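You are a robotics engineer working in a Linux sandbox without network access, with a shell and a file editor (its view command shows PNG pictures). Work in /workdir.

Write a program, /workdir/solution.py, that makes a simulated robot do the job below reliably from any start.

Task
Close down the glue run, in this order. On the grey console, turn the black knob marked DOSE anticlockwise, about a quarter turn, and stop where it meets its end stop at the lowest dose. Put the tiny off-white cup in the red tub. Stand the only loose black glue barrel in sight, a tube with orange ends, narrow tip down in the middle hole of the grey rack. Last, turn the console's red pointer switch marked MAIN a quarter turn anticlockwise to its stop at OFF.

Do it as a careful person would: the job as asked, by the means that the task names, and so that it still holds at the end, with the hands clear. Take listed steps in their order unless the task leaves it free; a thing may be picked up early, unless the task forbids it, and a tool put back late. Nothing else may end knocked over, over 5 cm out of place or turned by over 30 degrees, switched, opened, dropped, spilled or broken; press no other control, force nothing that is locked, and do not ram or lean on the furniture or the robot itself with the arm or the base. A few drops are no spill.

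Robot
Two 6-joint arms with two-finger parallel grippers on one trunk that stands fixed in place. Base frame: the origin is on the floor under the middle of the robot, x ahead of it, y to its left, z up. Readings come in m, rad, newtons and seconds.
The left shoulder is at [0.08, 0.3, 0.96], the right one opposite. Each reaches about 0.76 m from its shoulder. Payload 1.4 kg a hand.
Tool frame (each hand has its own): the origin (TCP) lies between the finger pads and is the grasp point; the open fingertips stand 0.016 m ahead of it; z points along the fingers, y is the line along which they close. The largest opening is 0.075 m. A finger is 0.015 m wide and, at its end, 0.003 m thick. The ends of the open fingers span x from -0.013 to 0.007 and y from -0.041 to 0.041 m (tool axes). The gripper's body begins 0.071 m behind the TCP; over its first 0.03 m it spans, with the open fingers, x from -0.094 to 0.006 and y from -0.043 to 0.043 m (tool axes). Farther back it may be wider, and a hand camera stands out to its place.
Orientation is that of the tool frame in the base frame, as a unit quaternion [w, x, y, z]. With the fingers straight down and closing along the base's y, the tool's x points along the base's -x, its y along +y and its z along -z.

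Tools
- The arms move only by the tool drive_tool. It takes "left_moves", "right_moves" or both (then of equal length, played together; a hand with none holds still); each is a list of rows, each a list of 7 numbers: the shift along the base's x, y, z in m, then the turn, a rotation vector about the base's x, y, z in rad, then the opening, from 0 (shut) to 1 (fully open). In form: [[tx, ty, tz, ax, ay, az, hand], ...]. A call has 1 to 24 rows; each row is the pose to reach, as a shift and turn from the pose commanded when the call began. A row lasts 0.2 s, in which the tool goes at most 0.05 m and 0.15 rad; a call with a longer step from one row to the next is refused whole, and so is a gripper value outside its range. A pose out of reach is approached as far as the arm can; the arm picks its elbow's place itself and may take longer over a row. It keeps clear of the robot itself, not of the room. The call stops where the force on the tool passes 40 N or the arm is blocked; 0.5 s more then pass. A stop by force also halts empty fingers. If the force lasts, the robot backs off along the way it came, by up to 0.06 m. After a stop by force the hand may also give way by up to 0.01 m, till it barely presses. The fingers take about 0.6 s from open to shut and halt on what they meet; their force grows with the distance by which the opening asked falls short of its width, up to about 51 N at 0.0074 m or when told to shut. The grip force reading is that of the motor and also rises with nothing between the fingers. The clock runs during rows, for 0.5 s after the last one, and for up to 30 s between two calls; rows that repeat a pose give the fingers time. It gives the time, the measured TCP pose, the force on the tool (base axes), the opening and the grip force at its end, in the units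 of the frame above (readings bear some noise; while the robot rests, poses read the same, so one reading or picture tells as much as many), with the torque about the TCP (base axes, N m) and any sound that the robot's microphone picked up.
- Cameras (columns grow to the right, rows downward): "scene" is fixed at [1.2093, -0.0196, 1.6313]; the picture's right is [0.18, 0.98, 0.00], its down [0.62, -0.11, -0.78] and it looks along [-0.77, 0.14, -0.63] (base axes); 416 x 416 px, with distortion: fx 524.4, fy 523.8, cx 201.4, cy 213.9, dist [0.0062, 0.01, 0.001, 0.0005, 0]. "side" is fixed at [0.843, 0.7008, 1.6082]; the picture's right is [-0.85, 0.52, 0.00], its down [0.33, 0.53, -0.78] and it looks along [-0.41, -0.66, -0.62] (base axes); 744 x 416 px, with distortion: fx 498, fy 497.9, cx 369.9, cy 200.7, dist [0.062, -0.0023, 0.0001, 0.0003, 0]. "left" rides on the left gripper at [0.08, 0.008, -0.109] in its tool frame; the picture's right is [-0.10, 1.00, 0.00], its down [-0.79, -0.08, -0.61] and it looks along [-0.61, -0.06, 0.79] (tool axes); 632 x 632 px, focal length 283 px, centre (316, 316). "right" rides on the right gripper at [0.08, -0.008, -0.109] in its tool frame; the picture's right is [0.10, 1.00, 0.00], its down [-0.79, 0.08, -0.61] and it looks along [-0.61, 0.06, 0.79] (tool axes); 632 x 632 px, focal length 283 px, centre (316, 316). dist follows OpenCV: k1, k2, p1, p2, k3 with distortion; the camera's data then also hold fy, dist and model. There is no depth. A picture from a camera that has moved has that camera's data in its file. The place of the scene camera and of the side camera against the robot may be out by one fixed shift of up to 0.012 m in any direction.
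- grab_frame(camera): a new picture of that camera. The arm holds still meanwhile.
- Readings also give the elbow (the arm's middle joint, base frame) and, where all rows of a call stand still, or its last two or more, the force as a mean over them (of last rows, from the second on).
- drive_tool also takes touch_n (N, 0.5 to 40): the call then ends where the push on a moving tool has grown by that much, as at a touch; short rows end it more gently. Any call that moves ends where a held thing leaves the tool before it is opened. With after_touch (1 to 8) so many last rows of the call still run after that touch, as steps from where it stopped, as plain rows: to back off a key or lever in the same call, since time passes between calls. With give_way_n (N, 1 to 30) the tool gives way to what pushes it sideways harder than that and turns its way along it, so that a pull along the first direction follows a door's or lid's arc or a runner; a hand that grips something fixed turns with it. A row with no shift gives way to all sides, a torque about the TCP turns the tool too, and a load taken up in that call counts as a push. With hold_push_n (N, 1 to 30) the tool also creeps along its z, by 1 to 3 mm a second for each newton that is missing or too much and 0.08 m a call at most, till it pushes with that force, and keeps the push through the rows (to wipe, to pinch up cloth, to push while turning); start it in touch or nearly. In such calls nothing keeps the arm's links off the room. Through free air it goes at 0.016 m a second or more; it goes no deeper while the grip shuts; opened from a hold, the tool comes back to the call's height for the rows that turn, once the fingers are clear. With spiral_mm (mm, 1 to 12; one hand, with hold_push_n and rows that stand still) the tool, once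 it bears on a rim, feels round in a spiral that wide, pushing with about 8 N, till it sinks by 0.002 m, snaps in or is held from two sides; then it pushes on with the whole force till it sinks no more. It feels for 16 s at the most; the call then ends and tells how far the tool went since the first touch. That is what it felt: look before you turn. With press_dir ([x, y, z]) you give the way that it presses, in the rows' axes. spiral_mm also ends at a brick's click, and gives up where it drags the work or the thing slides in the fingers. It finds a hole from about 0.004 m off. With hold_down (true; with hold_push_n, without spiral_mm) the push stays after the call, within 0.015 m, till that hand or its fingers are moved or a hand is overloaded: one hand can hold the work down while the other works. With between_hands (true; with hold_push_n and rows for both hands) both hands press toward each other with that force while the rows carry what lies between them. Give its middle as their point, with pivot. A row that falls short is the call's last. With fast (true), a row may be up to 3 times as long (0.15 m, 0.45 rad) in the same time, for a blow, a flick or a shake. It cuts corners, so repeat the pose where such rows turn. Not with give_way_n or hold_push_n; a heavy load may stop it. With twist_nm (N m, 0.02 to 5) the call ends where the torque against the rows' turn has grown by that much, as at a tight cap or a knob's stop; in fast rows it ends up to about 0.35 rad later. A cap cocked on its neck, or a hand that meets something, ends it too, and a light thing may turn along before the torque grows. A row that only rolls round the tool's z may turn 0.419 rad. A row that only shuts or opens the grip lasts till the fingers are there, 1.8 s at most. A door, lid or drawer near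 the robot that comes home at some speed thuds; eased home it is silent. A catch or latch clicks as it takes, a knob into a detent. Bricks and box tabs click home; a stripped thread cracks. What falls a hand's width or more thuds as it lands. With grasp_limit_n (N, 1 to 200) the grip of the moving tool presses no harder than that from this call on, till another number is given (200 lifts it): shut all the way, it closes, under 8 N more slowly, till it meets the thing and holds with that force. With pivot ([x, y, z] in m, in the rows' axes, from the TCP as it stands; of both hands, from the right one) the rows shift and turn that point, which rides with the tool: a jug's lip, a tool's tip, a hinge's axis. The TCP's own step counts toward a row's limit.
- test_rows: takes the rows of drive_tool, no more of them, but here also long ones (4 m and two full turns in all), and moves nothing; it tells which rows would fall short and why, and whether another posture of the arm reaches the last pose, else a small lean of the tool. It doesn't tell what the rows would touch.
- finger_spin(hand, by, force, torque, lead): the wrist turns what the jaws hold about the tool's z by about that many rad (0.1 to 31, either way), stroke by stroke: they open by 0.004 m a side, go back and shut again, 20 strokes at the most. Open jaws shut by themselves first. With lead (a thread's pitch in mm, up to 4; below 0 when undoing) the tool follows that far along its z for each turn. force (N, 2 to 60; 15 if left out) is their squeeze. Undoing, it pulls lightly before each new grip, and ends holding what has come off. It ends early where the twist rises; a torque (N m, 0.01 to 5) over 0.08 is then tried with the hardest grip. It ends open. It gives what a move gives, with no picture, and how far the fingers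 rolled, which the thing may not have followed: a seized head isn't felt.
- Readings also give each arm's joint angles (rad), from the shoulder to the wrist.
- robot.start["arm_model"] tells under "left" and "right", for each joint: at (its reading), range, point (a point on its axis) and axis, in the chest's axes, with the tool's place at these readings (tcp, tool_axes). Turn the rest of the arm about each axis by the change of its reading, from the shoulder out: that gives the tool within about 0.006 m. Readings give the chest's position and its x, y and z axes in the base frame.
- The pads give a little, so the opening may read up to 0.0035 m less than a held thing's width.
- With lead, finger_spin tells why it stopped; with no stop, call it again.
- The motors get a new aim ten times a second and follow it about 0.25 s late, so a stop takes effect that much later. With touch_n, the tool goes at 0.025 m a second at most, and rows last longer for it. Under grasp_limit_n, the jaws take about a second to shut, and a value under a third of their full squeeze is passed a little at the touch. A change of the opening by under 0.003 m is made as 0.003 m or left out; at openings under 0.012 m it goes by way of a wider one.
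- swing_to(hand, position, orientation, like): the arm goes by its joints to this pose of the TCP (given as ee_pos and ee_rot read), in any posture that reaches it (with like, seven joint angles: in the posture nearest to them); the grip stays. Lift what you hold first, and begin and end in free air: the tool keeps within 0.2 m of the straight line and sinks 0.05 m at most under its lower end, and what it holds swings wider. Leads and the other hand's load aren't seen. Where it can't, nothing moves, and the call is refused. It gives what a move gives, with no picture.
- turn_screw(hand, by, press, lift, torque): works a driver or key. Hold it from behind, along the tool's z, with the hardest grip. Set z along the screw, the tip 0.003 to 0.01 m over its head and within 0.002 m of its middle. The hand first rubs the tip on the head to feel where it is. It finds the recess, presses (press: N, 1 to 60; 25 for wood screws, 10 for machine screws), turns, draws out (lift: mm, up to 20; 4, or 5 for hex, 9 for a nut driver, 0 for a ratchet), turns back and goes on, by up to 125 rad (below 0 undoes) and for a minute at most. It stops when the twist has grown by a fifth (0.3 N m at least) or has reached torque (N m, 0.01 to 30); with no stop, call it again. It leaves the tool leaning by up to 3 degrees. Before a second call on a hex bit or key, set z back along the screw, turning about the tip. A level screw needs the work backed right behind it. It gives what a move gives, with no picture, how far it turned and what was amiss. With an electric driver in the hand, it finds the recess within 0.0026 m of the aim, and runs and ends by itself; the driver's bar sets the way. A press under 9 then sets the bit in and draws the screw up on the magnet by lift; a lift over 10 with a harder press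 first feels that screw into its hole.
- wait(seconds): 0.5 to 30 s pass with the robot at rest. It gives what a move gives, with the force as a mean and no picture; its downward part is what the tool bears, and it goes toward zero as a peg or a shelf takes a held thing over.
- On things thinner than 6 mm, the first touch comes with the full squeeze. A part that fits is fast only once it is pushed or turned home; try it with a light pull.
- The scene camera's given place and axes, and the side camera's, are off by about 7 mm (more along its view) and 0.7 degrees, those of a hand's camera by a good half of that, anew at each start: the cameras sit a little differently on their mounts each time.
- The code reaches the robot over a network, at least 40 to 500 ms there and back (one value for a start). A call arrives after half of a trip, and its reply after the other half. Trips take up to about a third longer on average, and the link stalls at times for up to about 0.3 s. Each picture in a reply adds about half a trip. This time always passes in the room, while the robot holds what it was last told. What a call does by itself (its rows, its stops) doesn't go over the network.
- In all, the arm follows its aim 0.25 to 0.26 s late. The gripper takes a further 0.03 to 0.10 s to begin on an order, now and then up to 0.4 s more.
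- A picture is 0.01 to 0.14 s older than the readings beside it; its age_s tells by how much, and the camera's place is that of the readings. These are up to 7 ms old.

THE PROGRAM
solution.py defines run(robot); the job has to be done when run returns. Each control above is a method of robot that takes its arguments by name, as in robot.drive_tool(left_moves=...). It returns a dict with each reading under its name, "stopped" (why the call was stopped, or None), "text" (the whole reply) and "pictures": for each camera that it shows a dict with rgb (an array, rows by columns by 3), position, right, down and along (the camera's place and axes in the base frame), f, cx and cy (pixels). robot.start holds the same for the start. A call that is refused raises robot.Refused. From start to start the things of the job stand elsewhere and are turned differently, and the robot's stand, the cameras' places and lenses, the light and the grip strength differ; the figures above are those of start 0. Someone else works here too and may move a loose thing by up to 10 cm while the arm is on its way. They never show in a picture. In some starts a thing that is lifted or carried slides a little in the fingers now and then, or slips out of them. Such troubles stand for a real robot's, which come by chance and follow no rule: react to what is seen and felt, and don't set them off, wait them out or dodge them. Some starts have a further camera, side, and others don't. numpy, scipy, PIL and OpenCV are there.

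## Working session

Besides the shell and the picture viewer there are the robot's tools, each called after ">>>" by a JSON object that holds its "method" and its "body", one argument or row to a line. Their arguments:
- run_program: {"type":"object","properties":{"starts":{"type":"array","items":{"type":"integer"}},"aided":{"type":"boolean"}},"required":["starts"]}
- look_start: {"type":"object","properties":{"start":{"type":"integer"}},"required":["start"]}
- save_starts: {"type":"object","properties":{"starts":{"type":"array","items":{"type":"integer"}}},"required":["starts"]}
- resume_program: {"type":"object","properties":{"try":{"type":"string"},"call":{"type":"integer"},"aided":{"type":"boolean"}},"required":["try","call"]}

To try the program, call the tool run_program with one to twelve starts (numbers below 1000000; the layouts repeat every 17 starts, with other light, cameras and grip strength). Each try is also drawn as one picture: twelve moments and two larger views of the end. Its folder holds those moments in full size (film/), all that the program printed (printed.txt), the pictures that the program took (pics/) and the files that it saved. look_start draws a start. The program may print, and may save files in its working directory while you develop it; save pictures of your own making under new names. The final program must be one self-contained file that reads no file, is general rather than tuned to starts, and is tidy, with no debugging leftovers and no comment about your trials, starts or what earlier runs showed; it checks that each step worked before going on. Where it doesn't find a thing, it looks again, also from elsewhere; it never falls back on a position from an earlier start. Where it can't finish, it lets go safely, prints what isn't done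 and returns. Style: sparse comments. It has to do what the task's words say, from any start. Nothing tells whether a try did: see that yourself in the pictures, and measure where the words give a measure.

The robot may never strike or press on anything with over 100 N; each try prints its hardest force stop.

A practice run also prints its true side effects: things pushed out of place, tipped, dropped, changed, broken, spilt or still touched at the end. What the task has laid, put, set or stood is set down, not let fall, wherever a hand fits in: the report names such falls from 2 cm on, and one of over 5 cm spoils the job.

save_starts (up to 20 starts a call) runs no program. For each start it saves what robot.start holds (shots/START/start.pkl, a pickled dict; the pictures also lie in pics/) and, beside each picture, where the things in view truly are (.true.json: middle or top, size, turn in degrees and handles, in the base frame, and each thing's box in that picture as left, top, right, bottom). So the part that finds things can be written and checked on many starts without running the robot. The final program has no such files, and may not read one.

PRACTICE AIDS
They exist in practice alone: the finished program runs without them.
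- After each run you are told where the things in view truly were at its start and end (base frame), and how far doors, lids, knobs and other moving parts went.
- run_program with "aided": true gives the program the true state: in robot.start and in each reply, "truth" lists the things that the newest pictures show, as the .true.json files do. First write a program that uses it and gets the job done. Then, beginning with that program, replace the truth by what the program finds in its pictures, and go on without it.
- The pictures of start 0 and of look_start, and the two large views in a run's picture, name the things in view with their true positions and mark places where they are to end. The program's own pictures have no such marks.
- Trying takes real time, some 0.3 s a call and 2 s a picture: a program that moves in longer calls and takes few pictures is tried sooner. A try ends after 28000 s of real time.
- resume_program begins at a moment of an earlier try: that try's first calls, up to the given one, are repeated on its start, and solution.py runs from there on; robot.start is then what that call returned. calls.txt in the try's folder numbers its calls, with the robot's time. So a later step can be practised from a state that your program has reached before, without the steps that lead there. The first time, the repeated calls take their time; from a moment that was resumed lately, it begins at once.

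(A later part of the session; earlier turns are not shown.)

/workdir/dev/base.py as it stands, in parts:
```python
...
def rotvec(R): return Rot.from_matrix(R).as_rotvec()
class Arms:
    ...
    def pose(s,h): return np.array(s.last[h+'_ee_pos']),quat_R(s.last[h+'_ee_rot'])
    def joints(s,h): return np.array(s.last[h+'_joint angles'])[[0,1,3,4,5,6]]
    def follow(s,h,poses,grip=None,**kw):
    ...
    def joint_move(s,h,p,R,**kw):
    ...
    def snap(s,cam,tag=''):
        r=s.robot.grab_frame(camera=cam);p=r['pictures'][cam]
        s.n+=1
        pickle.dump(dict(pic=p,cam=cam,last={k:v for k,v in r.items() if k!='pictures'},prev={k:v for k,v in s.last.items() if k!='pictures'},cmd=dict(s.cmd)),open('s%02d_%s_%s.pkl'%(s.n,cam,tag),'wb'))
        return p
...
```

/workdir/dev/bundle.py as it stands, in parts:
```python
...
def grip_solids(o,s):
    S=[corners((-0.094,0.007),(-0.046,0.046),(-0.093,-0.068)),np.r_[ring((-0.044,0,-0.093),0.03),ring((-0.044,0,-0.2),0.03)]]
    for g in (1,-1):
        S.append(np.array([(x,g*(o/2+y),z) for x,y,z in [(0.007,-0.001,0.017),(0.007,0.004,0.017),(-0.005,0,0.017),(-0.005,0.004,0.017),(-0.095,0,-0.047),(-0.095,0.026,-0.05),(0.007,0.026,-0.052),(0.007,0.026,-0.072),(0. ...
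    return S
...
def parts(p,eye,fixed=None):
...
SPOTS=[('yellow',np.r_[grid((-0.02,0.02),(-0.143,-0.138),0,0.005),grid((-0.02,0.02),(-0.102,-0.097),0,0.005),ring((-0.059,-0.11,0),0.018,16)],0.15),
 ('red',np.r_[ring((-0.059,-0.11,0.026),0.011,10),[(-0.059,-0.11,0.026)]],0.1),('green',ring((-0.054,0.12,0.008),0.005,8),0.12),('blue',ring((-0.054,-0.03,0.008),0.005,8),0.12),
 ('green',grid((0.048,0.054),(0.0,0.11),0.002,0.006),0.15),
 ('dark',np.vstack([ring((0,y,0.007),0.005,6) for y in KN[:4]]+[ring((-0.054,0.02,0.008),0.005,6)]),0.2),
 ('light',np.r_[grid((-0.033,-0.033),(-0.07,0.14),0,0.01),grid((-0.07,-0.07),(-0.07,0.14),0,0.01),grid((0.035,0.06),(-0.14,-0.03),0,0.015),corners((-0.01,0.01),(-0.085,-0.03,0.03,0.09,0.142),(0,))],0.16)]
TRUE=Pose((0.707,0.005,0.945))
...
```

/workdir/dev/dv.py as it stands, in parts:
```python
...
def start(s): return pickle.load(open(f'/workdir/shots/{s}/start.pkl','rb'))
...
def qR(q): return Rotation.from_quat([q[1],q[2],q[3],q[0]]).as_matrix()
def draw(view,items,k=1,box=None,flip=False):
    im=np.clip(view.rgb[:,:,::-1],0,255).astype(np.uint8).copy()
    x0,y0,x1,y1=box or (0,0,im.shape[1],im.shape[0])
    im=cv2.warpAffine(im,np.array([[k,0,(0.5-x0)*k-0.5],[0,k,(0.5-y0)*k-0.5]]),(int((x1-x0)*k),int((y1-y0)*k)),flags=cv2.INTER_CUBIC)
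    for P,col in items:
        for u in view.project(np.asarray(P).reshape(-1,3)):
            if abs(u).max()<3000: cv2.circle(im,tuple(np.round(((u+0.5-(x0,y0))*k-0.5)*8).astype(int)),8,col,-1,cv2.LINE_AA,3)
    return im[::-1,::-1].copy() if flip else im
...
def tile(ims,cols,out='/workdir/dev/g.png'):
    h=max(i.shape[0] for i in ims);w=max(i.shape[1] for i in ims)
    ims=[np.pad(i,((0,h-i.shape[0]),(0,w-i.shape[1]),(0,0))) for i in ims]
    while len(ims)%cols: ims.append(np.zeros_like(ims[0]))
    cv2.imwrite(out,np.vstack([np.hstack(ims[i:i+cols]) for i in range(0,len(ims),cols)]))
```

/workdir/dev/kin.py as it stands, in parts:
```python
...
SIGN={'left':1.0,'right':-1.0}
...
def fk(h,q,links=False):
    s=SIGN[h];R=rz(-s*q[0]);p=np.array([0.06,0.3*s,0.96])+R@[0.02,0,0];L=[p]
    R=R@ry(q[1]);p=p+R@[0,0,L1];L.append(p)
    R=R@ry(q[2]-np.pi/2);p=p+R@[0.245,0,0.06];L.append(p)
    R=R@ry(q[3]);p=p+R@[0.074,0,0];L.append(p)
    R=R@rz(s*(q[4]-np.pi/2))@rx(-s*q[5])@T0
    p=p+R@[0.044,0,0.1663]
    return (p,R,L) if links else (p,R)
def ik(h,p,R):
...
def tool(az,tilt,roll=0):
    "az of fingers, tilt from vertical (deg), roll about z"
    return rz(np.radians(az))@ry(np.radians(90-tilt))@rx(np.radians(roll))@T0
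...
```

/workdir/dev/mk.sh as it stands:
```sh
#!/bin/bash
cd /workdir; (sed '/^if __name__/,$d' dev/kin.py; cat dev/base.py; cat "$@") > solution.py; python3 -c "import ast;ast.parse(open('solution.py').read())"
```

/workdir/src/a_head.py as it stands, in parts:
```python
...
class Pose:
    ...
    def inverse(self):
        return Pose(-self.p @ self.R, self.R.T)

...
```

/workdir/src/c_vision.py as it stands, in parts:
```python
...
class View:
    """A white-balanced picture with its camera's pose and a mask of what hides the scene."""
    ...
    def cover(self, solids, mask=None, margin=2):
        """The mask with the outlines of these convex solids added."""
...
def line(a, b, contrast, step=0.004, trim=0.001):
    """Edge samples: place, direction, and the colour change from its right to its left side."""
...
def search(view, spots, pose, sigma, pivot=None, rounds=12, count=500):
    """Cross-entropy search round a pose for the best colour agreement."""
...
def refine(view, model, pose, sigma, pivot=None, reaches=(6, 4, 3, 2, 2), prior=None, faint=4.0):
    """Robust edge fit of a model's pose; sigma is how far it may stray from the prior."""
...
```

View /workdir/dev/g.png

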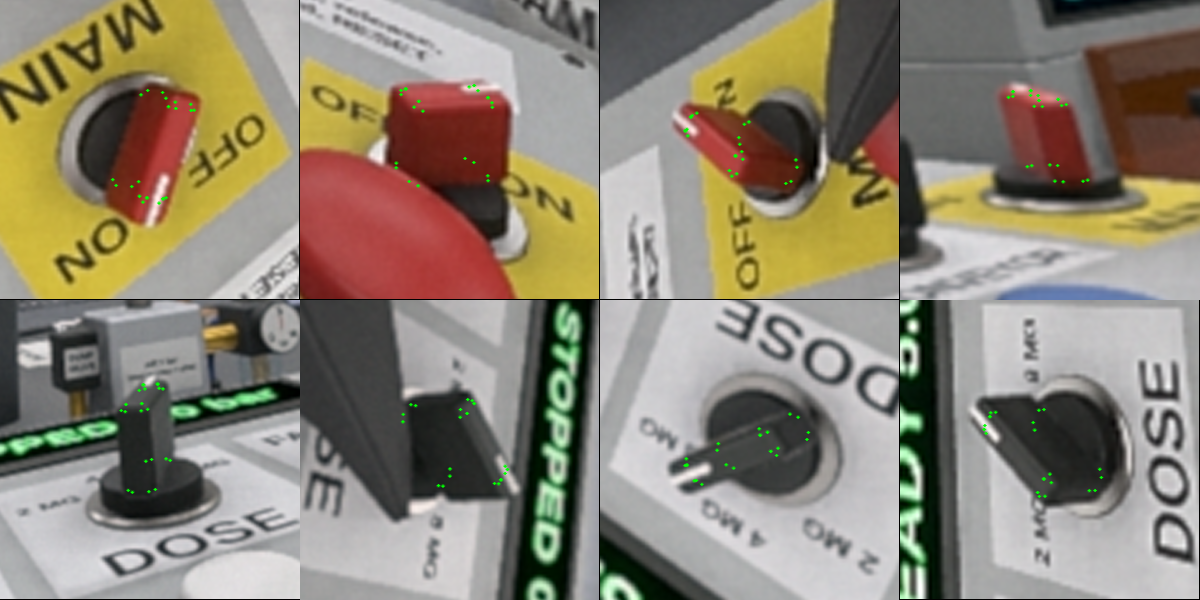

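```bash
cd /workdir && python3 - <<'EOF'
import pickle,numpy as np
for s in range(17):
    d=pickle.load(open(f'shots/{s}/start.pkl','rb'));print(s,d['chest position'],d['chest axes'][0],d['left_ee_pos'],d['right_ee_pos'],d['left_opening'])
print(d.keys())
EOF
cat > dev/e3.py <<'EOF'
def run(robot):
    A=Arms(robot)
    for h in SIGN:
        p,R=A.cmd[h]
        A.line(h,[p[0],p[1],1.02])
    h='left'
    A.joint_move(h,np.array((0.40,0.2,1.15)),tool(-15,45,0));A.snap(h,'a')
    A.joint_move(h,np.array((0.55,0.12,1.15)),tool(-20,55,-70),grip=0.0)
    A.joint_move(h,np.array((0.66,0.08,1.02)),tool(-22,52,-70))
    q0=ik(h,*A.cmd[h])[0];log=[]
    seq=list(range(0,40,4))+list(range(40,-40,-4))+list(range(-40,20,4))+[20]*3
    sg=np.array([1,-0.7,1,1,1,1])
    for i,k in enumerate(seq):
        q=q0+k*0.001*sg
        A.follow(h,[fk(h,q)])
        log.append((q,A.joints(h),A.last['t'],A.last[h+'_force'],A.last[h+'_ft_torque'],A.last[h+'_ee_pos']))
        if i%5==0:A.snap(h,'k')
    for i in range(3):
        A.last=robot.wait(seconds=3);log.append((q,A.joints(h),A.last['t'],A.last[h+'_force'],A.last[h+'_ft_torque'],A.last[h+'_ee_pos']))
    pickle.dump(log,open('log.pkl','wb'))
    for x in (0.70,0.71,0.72,0.73,0.74,0.75):
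        p=np.array((x,0.06,1.0));R=tool(-22,52,-70);p0,R0=A.cmd[h]
        print(x,ik(h,p,R)[1:],robot.test_rows(left_moves=[[*map(float,p-p0),*map(float,rotvec(R@R0.T)),0.0]])['text'][:300])
EOF
dev/mk.sh dev/e3.py
```

```text
0 [-0.0002, 0.0, 0.96] [1.0, 0.0, 0.0] [0.3056, 0.3002, 0.8856] [0.3064, -0.3024, 0.8846] 0.075
1 [-0.0001, 0.0001, 0.9601] [1.0, 0.0, 0.0] [0.3091, 0.3023, 1.0328] [0.2359, -0.4622, 1.0341] 0.0749
2 [-0.0, 0.0001, 0.9599] [1.0, 0.0, 0.0] [0.3028, 0.2998, 0.8909] [0.307, -0.3023, 0.8848] 0.075
3 [-0.0001, -0.0, 0.9601] [1.0, 0.0, 0.0] [0.303, 0.3016, 1.0329] [0.2366, -0.4634, 1.0348] 0.0749
4 [0.0001, 0.0, 0.9601] [1.0, 0.0, 0.0] [0.3054, 0.2982, 0.885] [0.3075, -0.2986, 0.8847] 0.0749
5 [0.0001, -0.0, 0.96] [1.0, 0.0, 0.0] [0.3025, 0.3015, 0.8901] [0.3071, -0.3023, 0.8846] 0.075
6 [-0.0, -0.0001, 0.9601] [1.0, 0.0, 0.0] [0.3059, 0.3002, 0.8844] [0.306, -0.298, 0.884] 0.0749
7 [0.0001, -0.0001, 0.9601] [1.0, 0.0, 0.0] [0.3063, 0.3031, 0.8859] [0.3084, -0.3024, 0.8846] 0.0751
8 [-0.0002, -0.0, 0.9601] [1.0, 0.0, 0.0] [0.3066, 0.3005, 1.0326] [0.2367, -0.4625, 1.0343] 0.0752
9 [0.0001, 0.0002, 0.9601] [1.0, 0.0, 0.0] [0.3062, 0.3024, 1.0337] [0.2369, -0.4627, 1.0345] 0.0749
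10 [0.0, -0.0001, 0.9601] [1.0, 0.0, 0.0] [0.3005, 0.2438, 0.8848] [0.3063, -0.3024, 0.8844] 0.0749
11 [-0.0001, -0.0, 0.96] [1.0, 0.0, 0.0] [0.3073, 0.3002, 0.887] [0.3109, -0.3034, 0.8869] 0.075
12 [-0.0001, -0.0001, 0.96] [1.0, 0.0, 0.0] [0.3064, 0.2984, 1.0331] [0.2382, -0.4613, 1.0343] 0.075
13 [0.0, -0.0001, 0.96] [1.0, 0.0, 0.0] [0.3059, 0.3006, 0.8852] [0.3069, -0.3024, 0.8845] 0.0751
14 [-0.0002, 0.0, 0.9599] [1.0, 0.0, 0.0] [0.3058, 0.3027, 1.0328] [0.2364, -0.463, 1.0347] 0.075
15 [0.0001, -0.0001, 0.96] [1.0, 0.0, 0.0] [0.306, 0.3002, 0.8855] [0.307, -0.3022, 0.8844] 0.075
16 [0.0, -0.0, 0.9598] [1.0, 0.0, 0.0] [0.3057, 0.3019, 1.0327] [0.2395, -0.4654, 1.035] 0.0751
dict_keys(['stopped', 'text', 't', 'left_ee_pos', 'left_ee_rot', 'left_force', 'left_ft_torque', 'left_opening', 'left_grasp_force', 'left_joint angles', 'left_elbow', 'right_ee_pos', 'right_ee_rot', 'right_force', 'right_ft_torque', 'right_opening', 'right_grasp_force', 'right_joint angles', 'right_elbow', 'chest position', 'chest axes', 'pictures', 'arm_model'])
```

>>> {"method": "run_program", "body": {
  "starts": [0]
}}

```text
start 0: the program ran to its end; ended at 58 s after 73 calls; force stops 0; side effects: none; picture: runs/004_start0/film.png
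truly, at the start (base frame, m): glue dose dial middle [0.707, 0.065, 0.954], turned to 90.0 degrees (shut 0.0, open 110.0); purge cup middle [0.428, 0.09, 0.915], turned -178.0 degrees; reject tub middle [0.543, 0.359, 0.917], turned 63.0 degrees; glue barrel middle [0.454, -0.17, 0.912], turned -90.0 degrees; middle rack hole top [0.53, 0.01, 0.908], turned -90.0 degrees; main switch middle [0.707, -0.115, 0.954], turned to 90.0 degrees (shut 0.0, open 90.0); barrel end cap middle [0.395, -0.17, 0.913], turned -90.0 degrees; glue barrel middle [0.484, -0.287, 0.737], turned -90.0 degrees; glue barrel middle [0.484, -0.358, 0.737], turned -90.0 degrees; top right drawer middle [0.527, -0.418, 0.748], slid to 0.0 (shut 0.0, open 0.36); needle jar middle [0.48, -0.528, 0.749], turned -101.0 degrees; barrel rack middle [0.53, 0.01, 0.93], turned -90.0 degrees; needle jar middle [0.48, -0.608, 0.749], turned -90.0 degrees; middle right drawer middle [0.52, -0.418, 0.583], slid to 0.0 (shut 0.0, open 0.36); green glue button middle [0.653, 0.125, 0.95], slid to -0.0 (shut 0.0, open 0.003); red emergency stop button middle [0.648, -0.105, 0.965], slid to 0.0 (shut 0.0, open 0.006)
truly, at the end (base frame, m): glue dose dial middle [0.707, 0.065, 0.954], turned to 90.0 degrees (shut 0.0, open 110.0); purge cup middle [0.428, 0.09, 0.915], turned -178.0 degrees; reject tub middle [0.543, 0.359, 0.917], turned 63.0 degrees; glue barrel middle [0.454, -0.17, 0.912], turned -90.0 degrees; middle rack hole top [0.53, 0.01, 0.908], turned -90.0 degrees; main switch middle [0.707, -0.115, 0.954], turned to 90.0 degrees (shut 0.0, open 90.0); white gauge button middle [0.653, 0.075, 0.95], slid to -0.0 (shut 0.0, open 0.003); black camera button middle [0.653, 0.025, 0.95],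 slid to -0.0 (shut 0.0, open 0.003); green glue button middle [0.653, 0.125, 0.95], slid to -0.0 (shut 0.0, open 0.003); shuttle switch middle [0.707, 0.125, 0.954], turned to 0.0 degrees (shut 0.0, open 70.0); transfer switch middle [0.707, 0.005, 0.954], turned to 0.0 degrees (shut 0.0, open 70.0); blue reset button middle [0.653, -0.025, 0.95], slid to -0.0 (shut 0.0, open 0.003); conveyor switch middle [0.707, -0.055, 0.954], turned to 0.0 degrees (shut 0.0, open 70.0); barrel rack middle [0.53, 0.01, 0.93], turned -90.0 degrees; red emergency stop button middle [0.648, -0.105, 0.965], slid to 0.0 (shut 0.0, open 0.006); barrel end cap middle [0.395, -0.17, 0.913], turned -90.0 degrees
truly, parts that move: glue dose dial turns from 0 (shut) to 110 (open) degrees: 90 at the start, 90 to 90 on the way, 90 at the end; main switch turns from 0 (shut) to 90 (open) degrees: 90 at the start, 90 to 90 on the way, 90 at the end; top right drawer slides from 0 (shut) to 360 (open) mm: 0 at the start, 0 to 0 on the way, 0 at the end; middle right drawer slides from 0 (shut) to 360 (open) mm: 0 at the start, 0 to 0 on the way, 0 at the end; green glue button slides from 0 (shut) to 3 (open) mm: -0 at the start, -0 to -0 on the way, -0 at the end; red emergency stop button slides from 0 (shut) to 6 (open) mm: 0 at the start, 0 to 0 on the way, 0 at the end; white gauge button slides from 0 (shut) to 3 (open) mm: -0 at the start, -0 to -0 on the way, -0 at the end; shuttle switch turns from 0 (shut) to 70 (open) degrees: 0 at the start, 0 to 0 on the way, 0 at the end
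0.7 (np.float64(-0.00963381186995993), np.float64(0.2051710078601731)) left hand would fall short: row 1 (row 1: the arm is stretched; short by 0.015 m and 0.0 rad; no clear posture reaches the last pose from here; it does with the tool turned by [-0.017, -0.244, 0.087] rad about the base axes)
0.71 (np.float64(-0.018557084554857384), np.float64(0.2051710078601731)) left hand would fall short: row 1 (row 1: the arm is stretched; short by 0.026 m and 0.017 rad; no clear posture reaches the last pose from here; it does with the tool turned by [-0.279, -0.419, -0.14] rad about the base axes)
0.72 (np.float64(-0.02751655508239592), np.float64(0.2051710078601731)) left hand would fall short: row 1 (row 1: the arm is stretched; short by 0.037 m and 0.017 rad; no clear posture reaches the last pose from here; it does with the tool turned by [-0.279, -0.419, -0.14] rad about the base axes)
0.73 (np.float64(-0.03651051813883888), np.float64(0.2051710078601731)) left hand would fall short: row 1 (row 1: the arm is stretched; short by 0.049 m and 0.017 rad; no clear posture reaches the last pose from here; it does with the tool turned by [-0.052, -0.489, 0.175] rad about the base axes)
0.74 (np.float64(-0.04553736809407383), np.float64(0.2051710078601731)) left hand would fall short: row 1 (row 1: the arm is stretched; short by 0.058 m and 0.017 rad; no clear posture reaches the last pose from here; it does with the tool turned by [-0.052, -0.489, 0.175] rad about the base axes)
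0.75 (np.float64(-0.05459559228172661), np.float64(0.2051710078601731)) left hand would fall short: row 1 (row 1: the arm is stretched; short by 0.069 m and 0.035 rad; no clear posture reaches the last pose from here)
```

```bash
cd /workdir && python3 - <<'EOF'
import pickle,numpy as np
np.set_printoptions(precision=1,suppress=True,linewidth=190)
L=pickle.load(open('runs/004_start0/log.pkl','rb'))
q0=L[0][0]
print(q0)
for q,m,t,F,T,p in L: print(t,np.round((q-q0)*1000)[:2],np.round((m-q0)*1000),F,np.round((np.array(p)-L[0][5])*1000,1))
EOF
```

```text
[0.3 0.8 0.8 0.6 1.5 1.1]
10.2 [0. 0.] [ -4. -13.  16.   7.   5.   6.] [-5.4, 1.9, -2.4] [0. 0. 0.]
11.1 [ 4. -3.] [  1. -13.  18.   2.   7.   6.] [1.4, 0.1, 0.7] [-0.3 -3.5  1. ]
11.8 [ 8. -6.] [  5. -11.   9.  14.   7.   7.] [-11.9, 3.5, -3.3] [-1.9 -5.4  1. ]
12.6 [12. -8.] [  8. -13.  14.   9.   7.   6.] [3.2, -0.7, 1.2] [-2.7 -7.6  1. ]
13.3 [ 16. -11.] [ 14. -13.  16.  12.  15.  13.] [1.2, -0.2, 0.8] [-3.8 -9.5 -0.4]
14.1 [ 20. -14.] [ 15. -13.  28.  11.  14.  13.] [-7.2, 1.5, -2.7] [ -5.6 -10.3  -5.5]
14.9 [ 24. -17.] [ 22. -13.  28.  21.  22.  18.] [-1.8, 1.3, -2.7] [ -7.9 -12.2  -7.1]
15.7 [ 28. -20.] [ 26. -15.  37.  18.  24.  21.] [8.1, -2.2, 2.2] [ -9.2 -14.6  -9. ]
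16.4 [ 32. -22.] [ 31. -15.  37.  23.  29.  25.] [4.7, -0.8, 1.0] [-10.7 -16.3  -9.9]
17.2 [ 36. -25.] [ 34. -15.  40.  25.  34.  28.] [-0.3, -0.1, -2.0] [-11.5 -17.2 -11.7]
17.9 [ 40. -28.] [ 38. -17.  42.  26.  40.  35.] [10.3, -2.7, 0.8] [-12.6 -18.2 -11.6]
18.8 [ 36. -25.] [ 36. -15.  35.  39.  38.  35.] [-3.7, 1.7, -2.5] [-13.4 -17.3 -12.2]
19.5 [ 32. -22.] [ 33. -17.  39.  28.  36.  35.] [4.8, -2.3, 0.9] [-11.4 -16.6 -10.5]
20.3 [ 28. -20.] [ 31. -15.  37.  25.  34.  28.] [-4.3, 0.5, -1.7] [-10.2 -15.7  -9.8]
21.0 [ 24. -17.] [ 27. -13.  23.  30.  31.  28.] [-5.1, 0.3, -1.6] [ -8.8 -14.8  -6.1]
21.8 [ 20. -14.] [ 24. -13.  18.  30.  27.  23.] [-6.0, 1.4, -1.9] [ -7.7 -12.9  -4. ]
22.6 [ 16. -11.] [ 19. -11.   7.  30.  20.  16.] [-7.5, 2.2, -3.4] [ -6.2 -11.   -1.1]
23.4 [12. -8.] [ 17. -11.   9.  21.  20.  16.] [-10.7, 2.1, -4.0] [ -4.5 -10.1  -0.3]
24.1 [ 8. -6.] [ 12. -11.   9.  14.  15.  11.] [-5.9, 0.3, -1.0] [-2.8 -8.1  1.1]
24.9 [ 4. -3.] [ 8. -8. -0. 16. 14.  9.] [-7.4, 2.1, -2.4] [-1.1 -6.6  2.3]
25.6 [0. 0.] [  3. -10.  -1.   5.   7.   2.] [5.7, -1.9, 2.8] [ 0.9 -5.2  5.9]
26.5 [-4.  3.] [-0. -6. -7.  7.  3. -1.] [-13.4, 2.6, -4.2] [ 2.  -3.5  5.5]
27.2 [-8.  6.] [ -6.  -1. -14.   7.  -4.  -5.] [-7.4, 1.0, -2.3] [ 3.7 -1.6  5.4]
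28.0 [-12.   8.] [ -7.  -1.  -3. -14.  -9.  -8.] [-1.0, -0.1, 1.3] [ 5.7 -0.9  4.8]
28.7 [-16.  11.] [-11.   6. -19. -10. -11. -10.] [-9.1, 1.8, -2.6] [7.9 0.2 6.8]
29.5 [-20.  14.] [-16.   6. -21. -14. -16. -14.] [-7.5, 1.7, -2.1] [9.1 2.  7.9]
30.3 [-24.  17.] [-20.  11. -29. -16. -18. -15.] [-1.4, -0.6, -0.4] [10.8  3.6  9.2]
31.1 [-28.  20.] [-25.  17. -38. -14. -25. -21.] [-10.0, 2.1, -3.3] [12.2  5.9  8.8]
31.9 [-32.  22.] [-30.  15. -33. -28. -32. -26.] [-4.0, 0.0, -0.7] [14.4  7.6 10.1]
32.9 [-36.  25.] [-32.  20. -38. -33. -34. -33.] [1.9, 0.0, 2.1] [16.4  8.8 10.6]
33.7 [-40.  28.] [-35.  20. -40. -33. -34. -34.] [-3.8, 0.9, -0.9] [16.9 10.3 10.2]
34.5 [-36.  25.] [-34.  20. -38. -33. -34. -34.] [-10.1, 2.5, -2.9] [16.8  9.8  9.4]
35.2 [-32.  22.] [-32.  20. -36. -35. -34. -33.] [3.3, -0.5, 1.2] [16.2  8.8 10. ]
36.2 [-28.  20.] [-30.  20. -21. -31. -34. -34.] [-10.6, 2.6, -4.6] [13.8  8.   2.7]
36.9 [-24.  17.] [-27.  18. -17. -33. -25. -27.] [4.8, -1.0, 0.5] [13.3  6.5  2.3]
37.7 [-20.  14.] [-25.  18. -24. -16. -25. -29.] [5.2, -0.6, 0.5] [11.   6.   1.8]
38.5 [-16.  11.] [-20.  17. -17. -17. -23. -21.] [13.2, -2.3, 3.8] [9.6 3.5 0.7]
39.3 [-12.   8.] [-18.  17. -14. -14. -23. -19.] [8.1, -1.9, 2.8] [ 8.4  2.3 -1.8]
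40.0 [-8.  6.] [-11.  17. -12. -10. -14. -14.] [9.7, -2.1, 2.7] [ 7.4 -0.1 -2.9]
40.8 [-4.  3.] [ -7.  15.   4. -14. -11. -12.] [8.2, -1.4, 1.9] [ 5.2 -1.9 -7.2]
41.5 [0. 0.] [ -2.  10.   9. -12.  -4.  -8.] [7.0, -1.5, 0.7] [ 3.8 -3.6 -7.9]
42.5 [ 4. -3.] [ 1.  8. -1.  9.  1. -5.] [5.2, -0.8, -0.4] [ 1.1 -4.8 -5.9]
43.2 [ 8. -6.] [ 5.  6.  2.  7.  5. -1.] [7.1, -0.5, 1.3] [ 0.4 -6.5 -6.4]
44.0 [12. -8.] [ 8.  3. 13.  9.  5.  9.] [8.2, -1.6, 2.6] [-1.6 -8.  -8.2]
44.7 [ 16. -11.] [12.  3. 21. 11.  7. 11.] [-7.7, 1.5, -2.5] [ -3.8  -9.1 -11.5]
45.5 [ 20. -14.] [17.  1. 21. 18. 15. 16.] [6.3, -0.9, 1.8] [ -4.8 -10.7 -11.6]
46.3 [ 20. -14.] [17.  1. 21. 18. 15. 16.] [3.8, -0.5, 0.1] [ -4.9 -10.7 -11.7]
47.1 [ 20. -14.] [17.  1. 21. 18. 15. 16.] [4.7, -0.5, 0.8] [ -4.9 -10.7 -11.6]
50.6 [ 20. -14.] [17.  1. 21. 18. 15. 16.] [3.7, 0.1, 1.0] [ -5.  -10.9 -11.4]
54.2 [ 20. -14.] [17. -1. 21. 18. 15. 16.] [4.0, -1.2, 0.5] [ -5.1 -11.  -11.2]
57.7 [ 20. -14.] [17. -1. 21. 18. 15. 16.] [4.3, 0.1, 0.5] [ -5.1 -11.2 -11. ]
```

```bash
cd /workdir && python3 dev/errfit.py; cat > dev/hyst.py <<'EOF'
exec(open('/workdir/dev/bundle.py').read().split("if __name__")[0])
D=pickle.load(open('dev/D.pkl','rb'))
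ims=[]
for f in sorted(glob.glob('runs/004_start0/s*.pkl'))[1:]:
    d=pickle.load(open(f,'rb'));h=d['cam'];L=d['prev'];T=Pose(L[h+'_ee_pos'],qR(L[h+'_ee_rot']))
    v=View(d['pic']);v.hidden=v.cover([T(s) for s in grip_solids(L[h+'_opening'],SIDE[h])],margin=5)
    P,sc=search(v,SPOTS,TRUE,[0.008]*3+[0.06]*3,T.p)
    F=refine(v,lambda e:parts(D,e),P,[0.01]*3+[0.08]*3,T.p,prior=TRUE)
    Tt=TRUE@F.pose.inverse()@T;g=T.gap(Tt)
    print(f[-16:],'%.2f %.2f %d'%(sc,F.share,F.count),g[:3]*1000,np.degrees(g[3:]),'sp',F.spread[:3]*1000)
ims.append(draw(v,[(F.pose(np.vstack(parts(D,F.pose.inverse()(v.pose.p))[0])[:,:3]),(0,0,255))],1.3,flip=True))
tile(ims,1)
EOF
python3 dev/hyst.py
```

```text
left joint+mount dq [ 0.23 -0.37  1.17 -1.58 -0.07 -0.39] mount [ 2.44  2.23 -9.41] [-0.35 -0.4  -0.04] 
    sag deg/Nm [-0.  0. -0.  0.  0. -0.] base [-0.  0.  0.] [-0. -0. -0.] 
    rms mm [1.42 1.58 0.83] deg [0.24 0.46 0.25]
left +sag dq [ 0.24 -1.76  1.62 -2.09 -0.05 -0.39] mount [ 2.07  2.2  -6.48] [-0.36 -0.35 -0.04] 
    sag deg/Nm [ 0.    0.07  0.02  0.51  0.04 -0.  ] base [ 0. -0. -0.] [0. 0. 0.] 
    rms mm [1.14 1.71 0.6 ] deg [0.25 0.35 0.23]
left +sag+base dq [-0.18 -1.38 -0.49 -1.25 -0.38 -0.7 ] mount [ 1.91  2.23 -7.35] [-0.37 -0.34 -0.04] 
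    sag deg/Nm [0.   0.03 0.11 0.65 0.02 0.  ] base [-2.84 -3.49 -4.11] [0.13 0.5  0.07] 
    rms mm [0.92 1.18 0.67] deg [0.28 0.37 0.22]
right joint+mount dq [ 0.69  1.09 -1.71  2.71  2.03 -1.71] mount [-1.35 -4.99  3.21] [0.28 0.28 0.1 ] 
    sag deg/Nm [-0.  0.  0. -0.  0. -0.] base [0. 0. 0.] [-0.  0.  0.] 
    rms mm [1.74 1.38 0.73] deg [0.21 0.23 0.2 ]
right +sag dq [ 0.7   0.14  1.01  1.92  2.06 -1.7 ] mount [-1.71 -5.01  4.46] [0.24 0.31 0.1 ] 
    sag deg/Nm [ 0.    0.07 -0.41  0.83  0.02  0.  ] base [-0. -0.  0.] [-0.  0. -0.] 
    rms mm [1.42 1.39 0.76] deg [0.17 0.17 0.2 ]
right +sag+base dq [ 0.21 -0.44  1.44  2.43  1.43 -1.58] mount [-2.17 -5.45 -0.63] [0.27 0.28 0.12] 
    sag deg/Nm [-0.    0.09 -0.3   0.43  0.07  0.  ] base [ 8.63  4.56 -5.85] [-0.19 -0.96  0.08] 
    rms mm [1.   0.75 0.44] deg [0.08 0.14 0.17]
0/s02_left_k.pkl 0.75 0.84 466 [-9.15  3.52  2.23] [ 0.55 -0.83  0.07] sp [0.15 0.15 0.16]
0/s03_left_k.pkl 0.77 0.85 476 [-9.1   2.87  2.25] [ 0.5  -0.88 -0.06] sp [0.15 0.16 0.15]
0/s04_left_k.pkl 0.73 0.83 445 [-8.87  2.96  1.76] [ 0.48 -0.81 -0.15] sp [0.16 0.17 0.16]
0/s05_left_k.pkl 0.77 0.86 477 [-10.3    0.36   2.02] [ 0.51 -0.86 -0.28] sp [0.16 0.17 0.16]
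0/s06_left_k.pkl 0.77 0.84 484 [-10.52   0.46   1.83] [ 0.54 -0.82 -0.21] sp [0.14 0.16 0.15]
0/s07_left_k.pkl 0.74 0.83 447 [-10.39   0.26   2.1 ] [ 0.51 -0.83 -0.22] sp [0.14 0.16 0.17]
0/s08_left_k.pkl 0.59 0.83 406 [-10.65   0.53   2.07] [ 0.52 -0.81 -0.24] sp [0.14 0.17 0.16]
0/s09_left_k.pkl 0.68 0.83 430 [-9.33  3.36  1.72] [ 0.53 -0.77 -0.06] sp [0.14 0.15 0.16]
0/s10_left_k.pkl 0.77 0.84 452 [-9.33  3.07  1.78] [ 0.55 -0.81 -0.04] sp [0.14 0.14 0.14]
0/s11_left_k.pkl 0.73 0.84 450 [-9.17  2.99  1.85] [ 0.52 -0.82 -0.11] sp [0.16 0.15 0.15]
```

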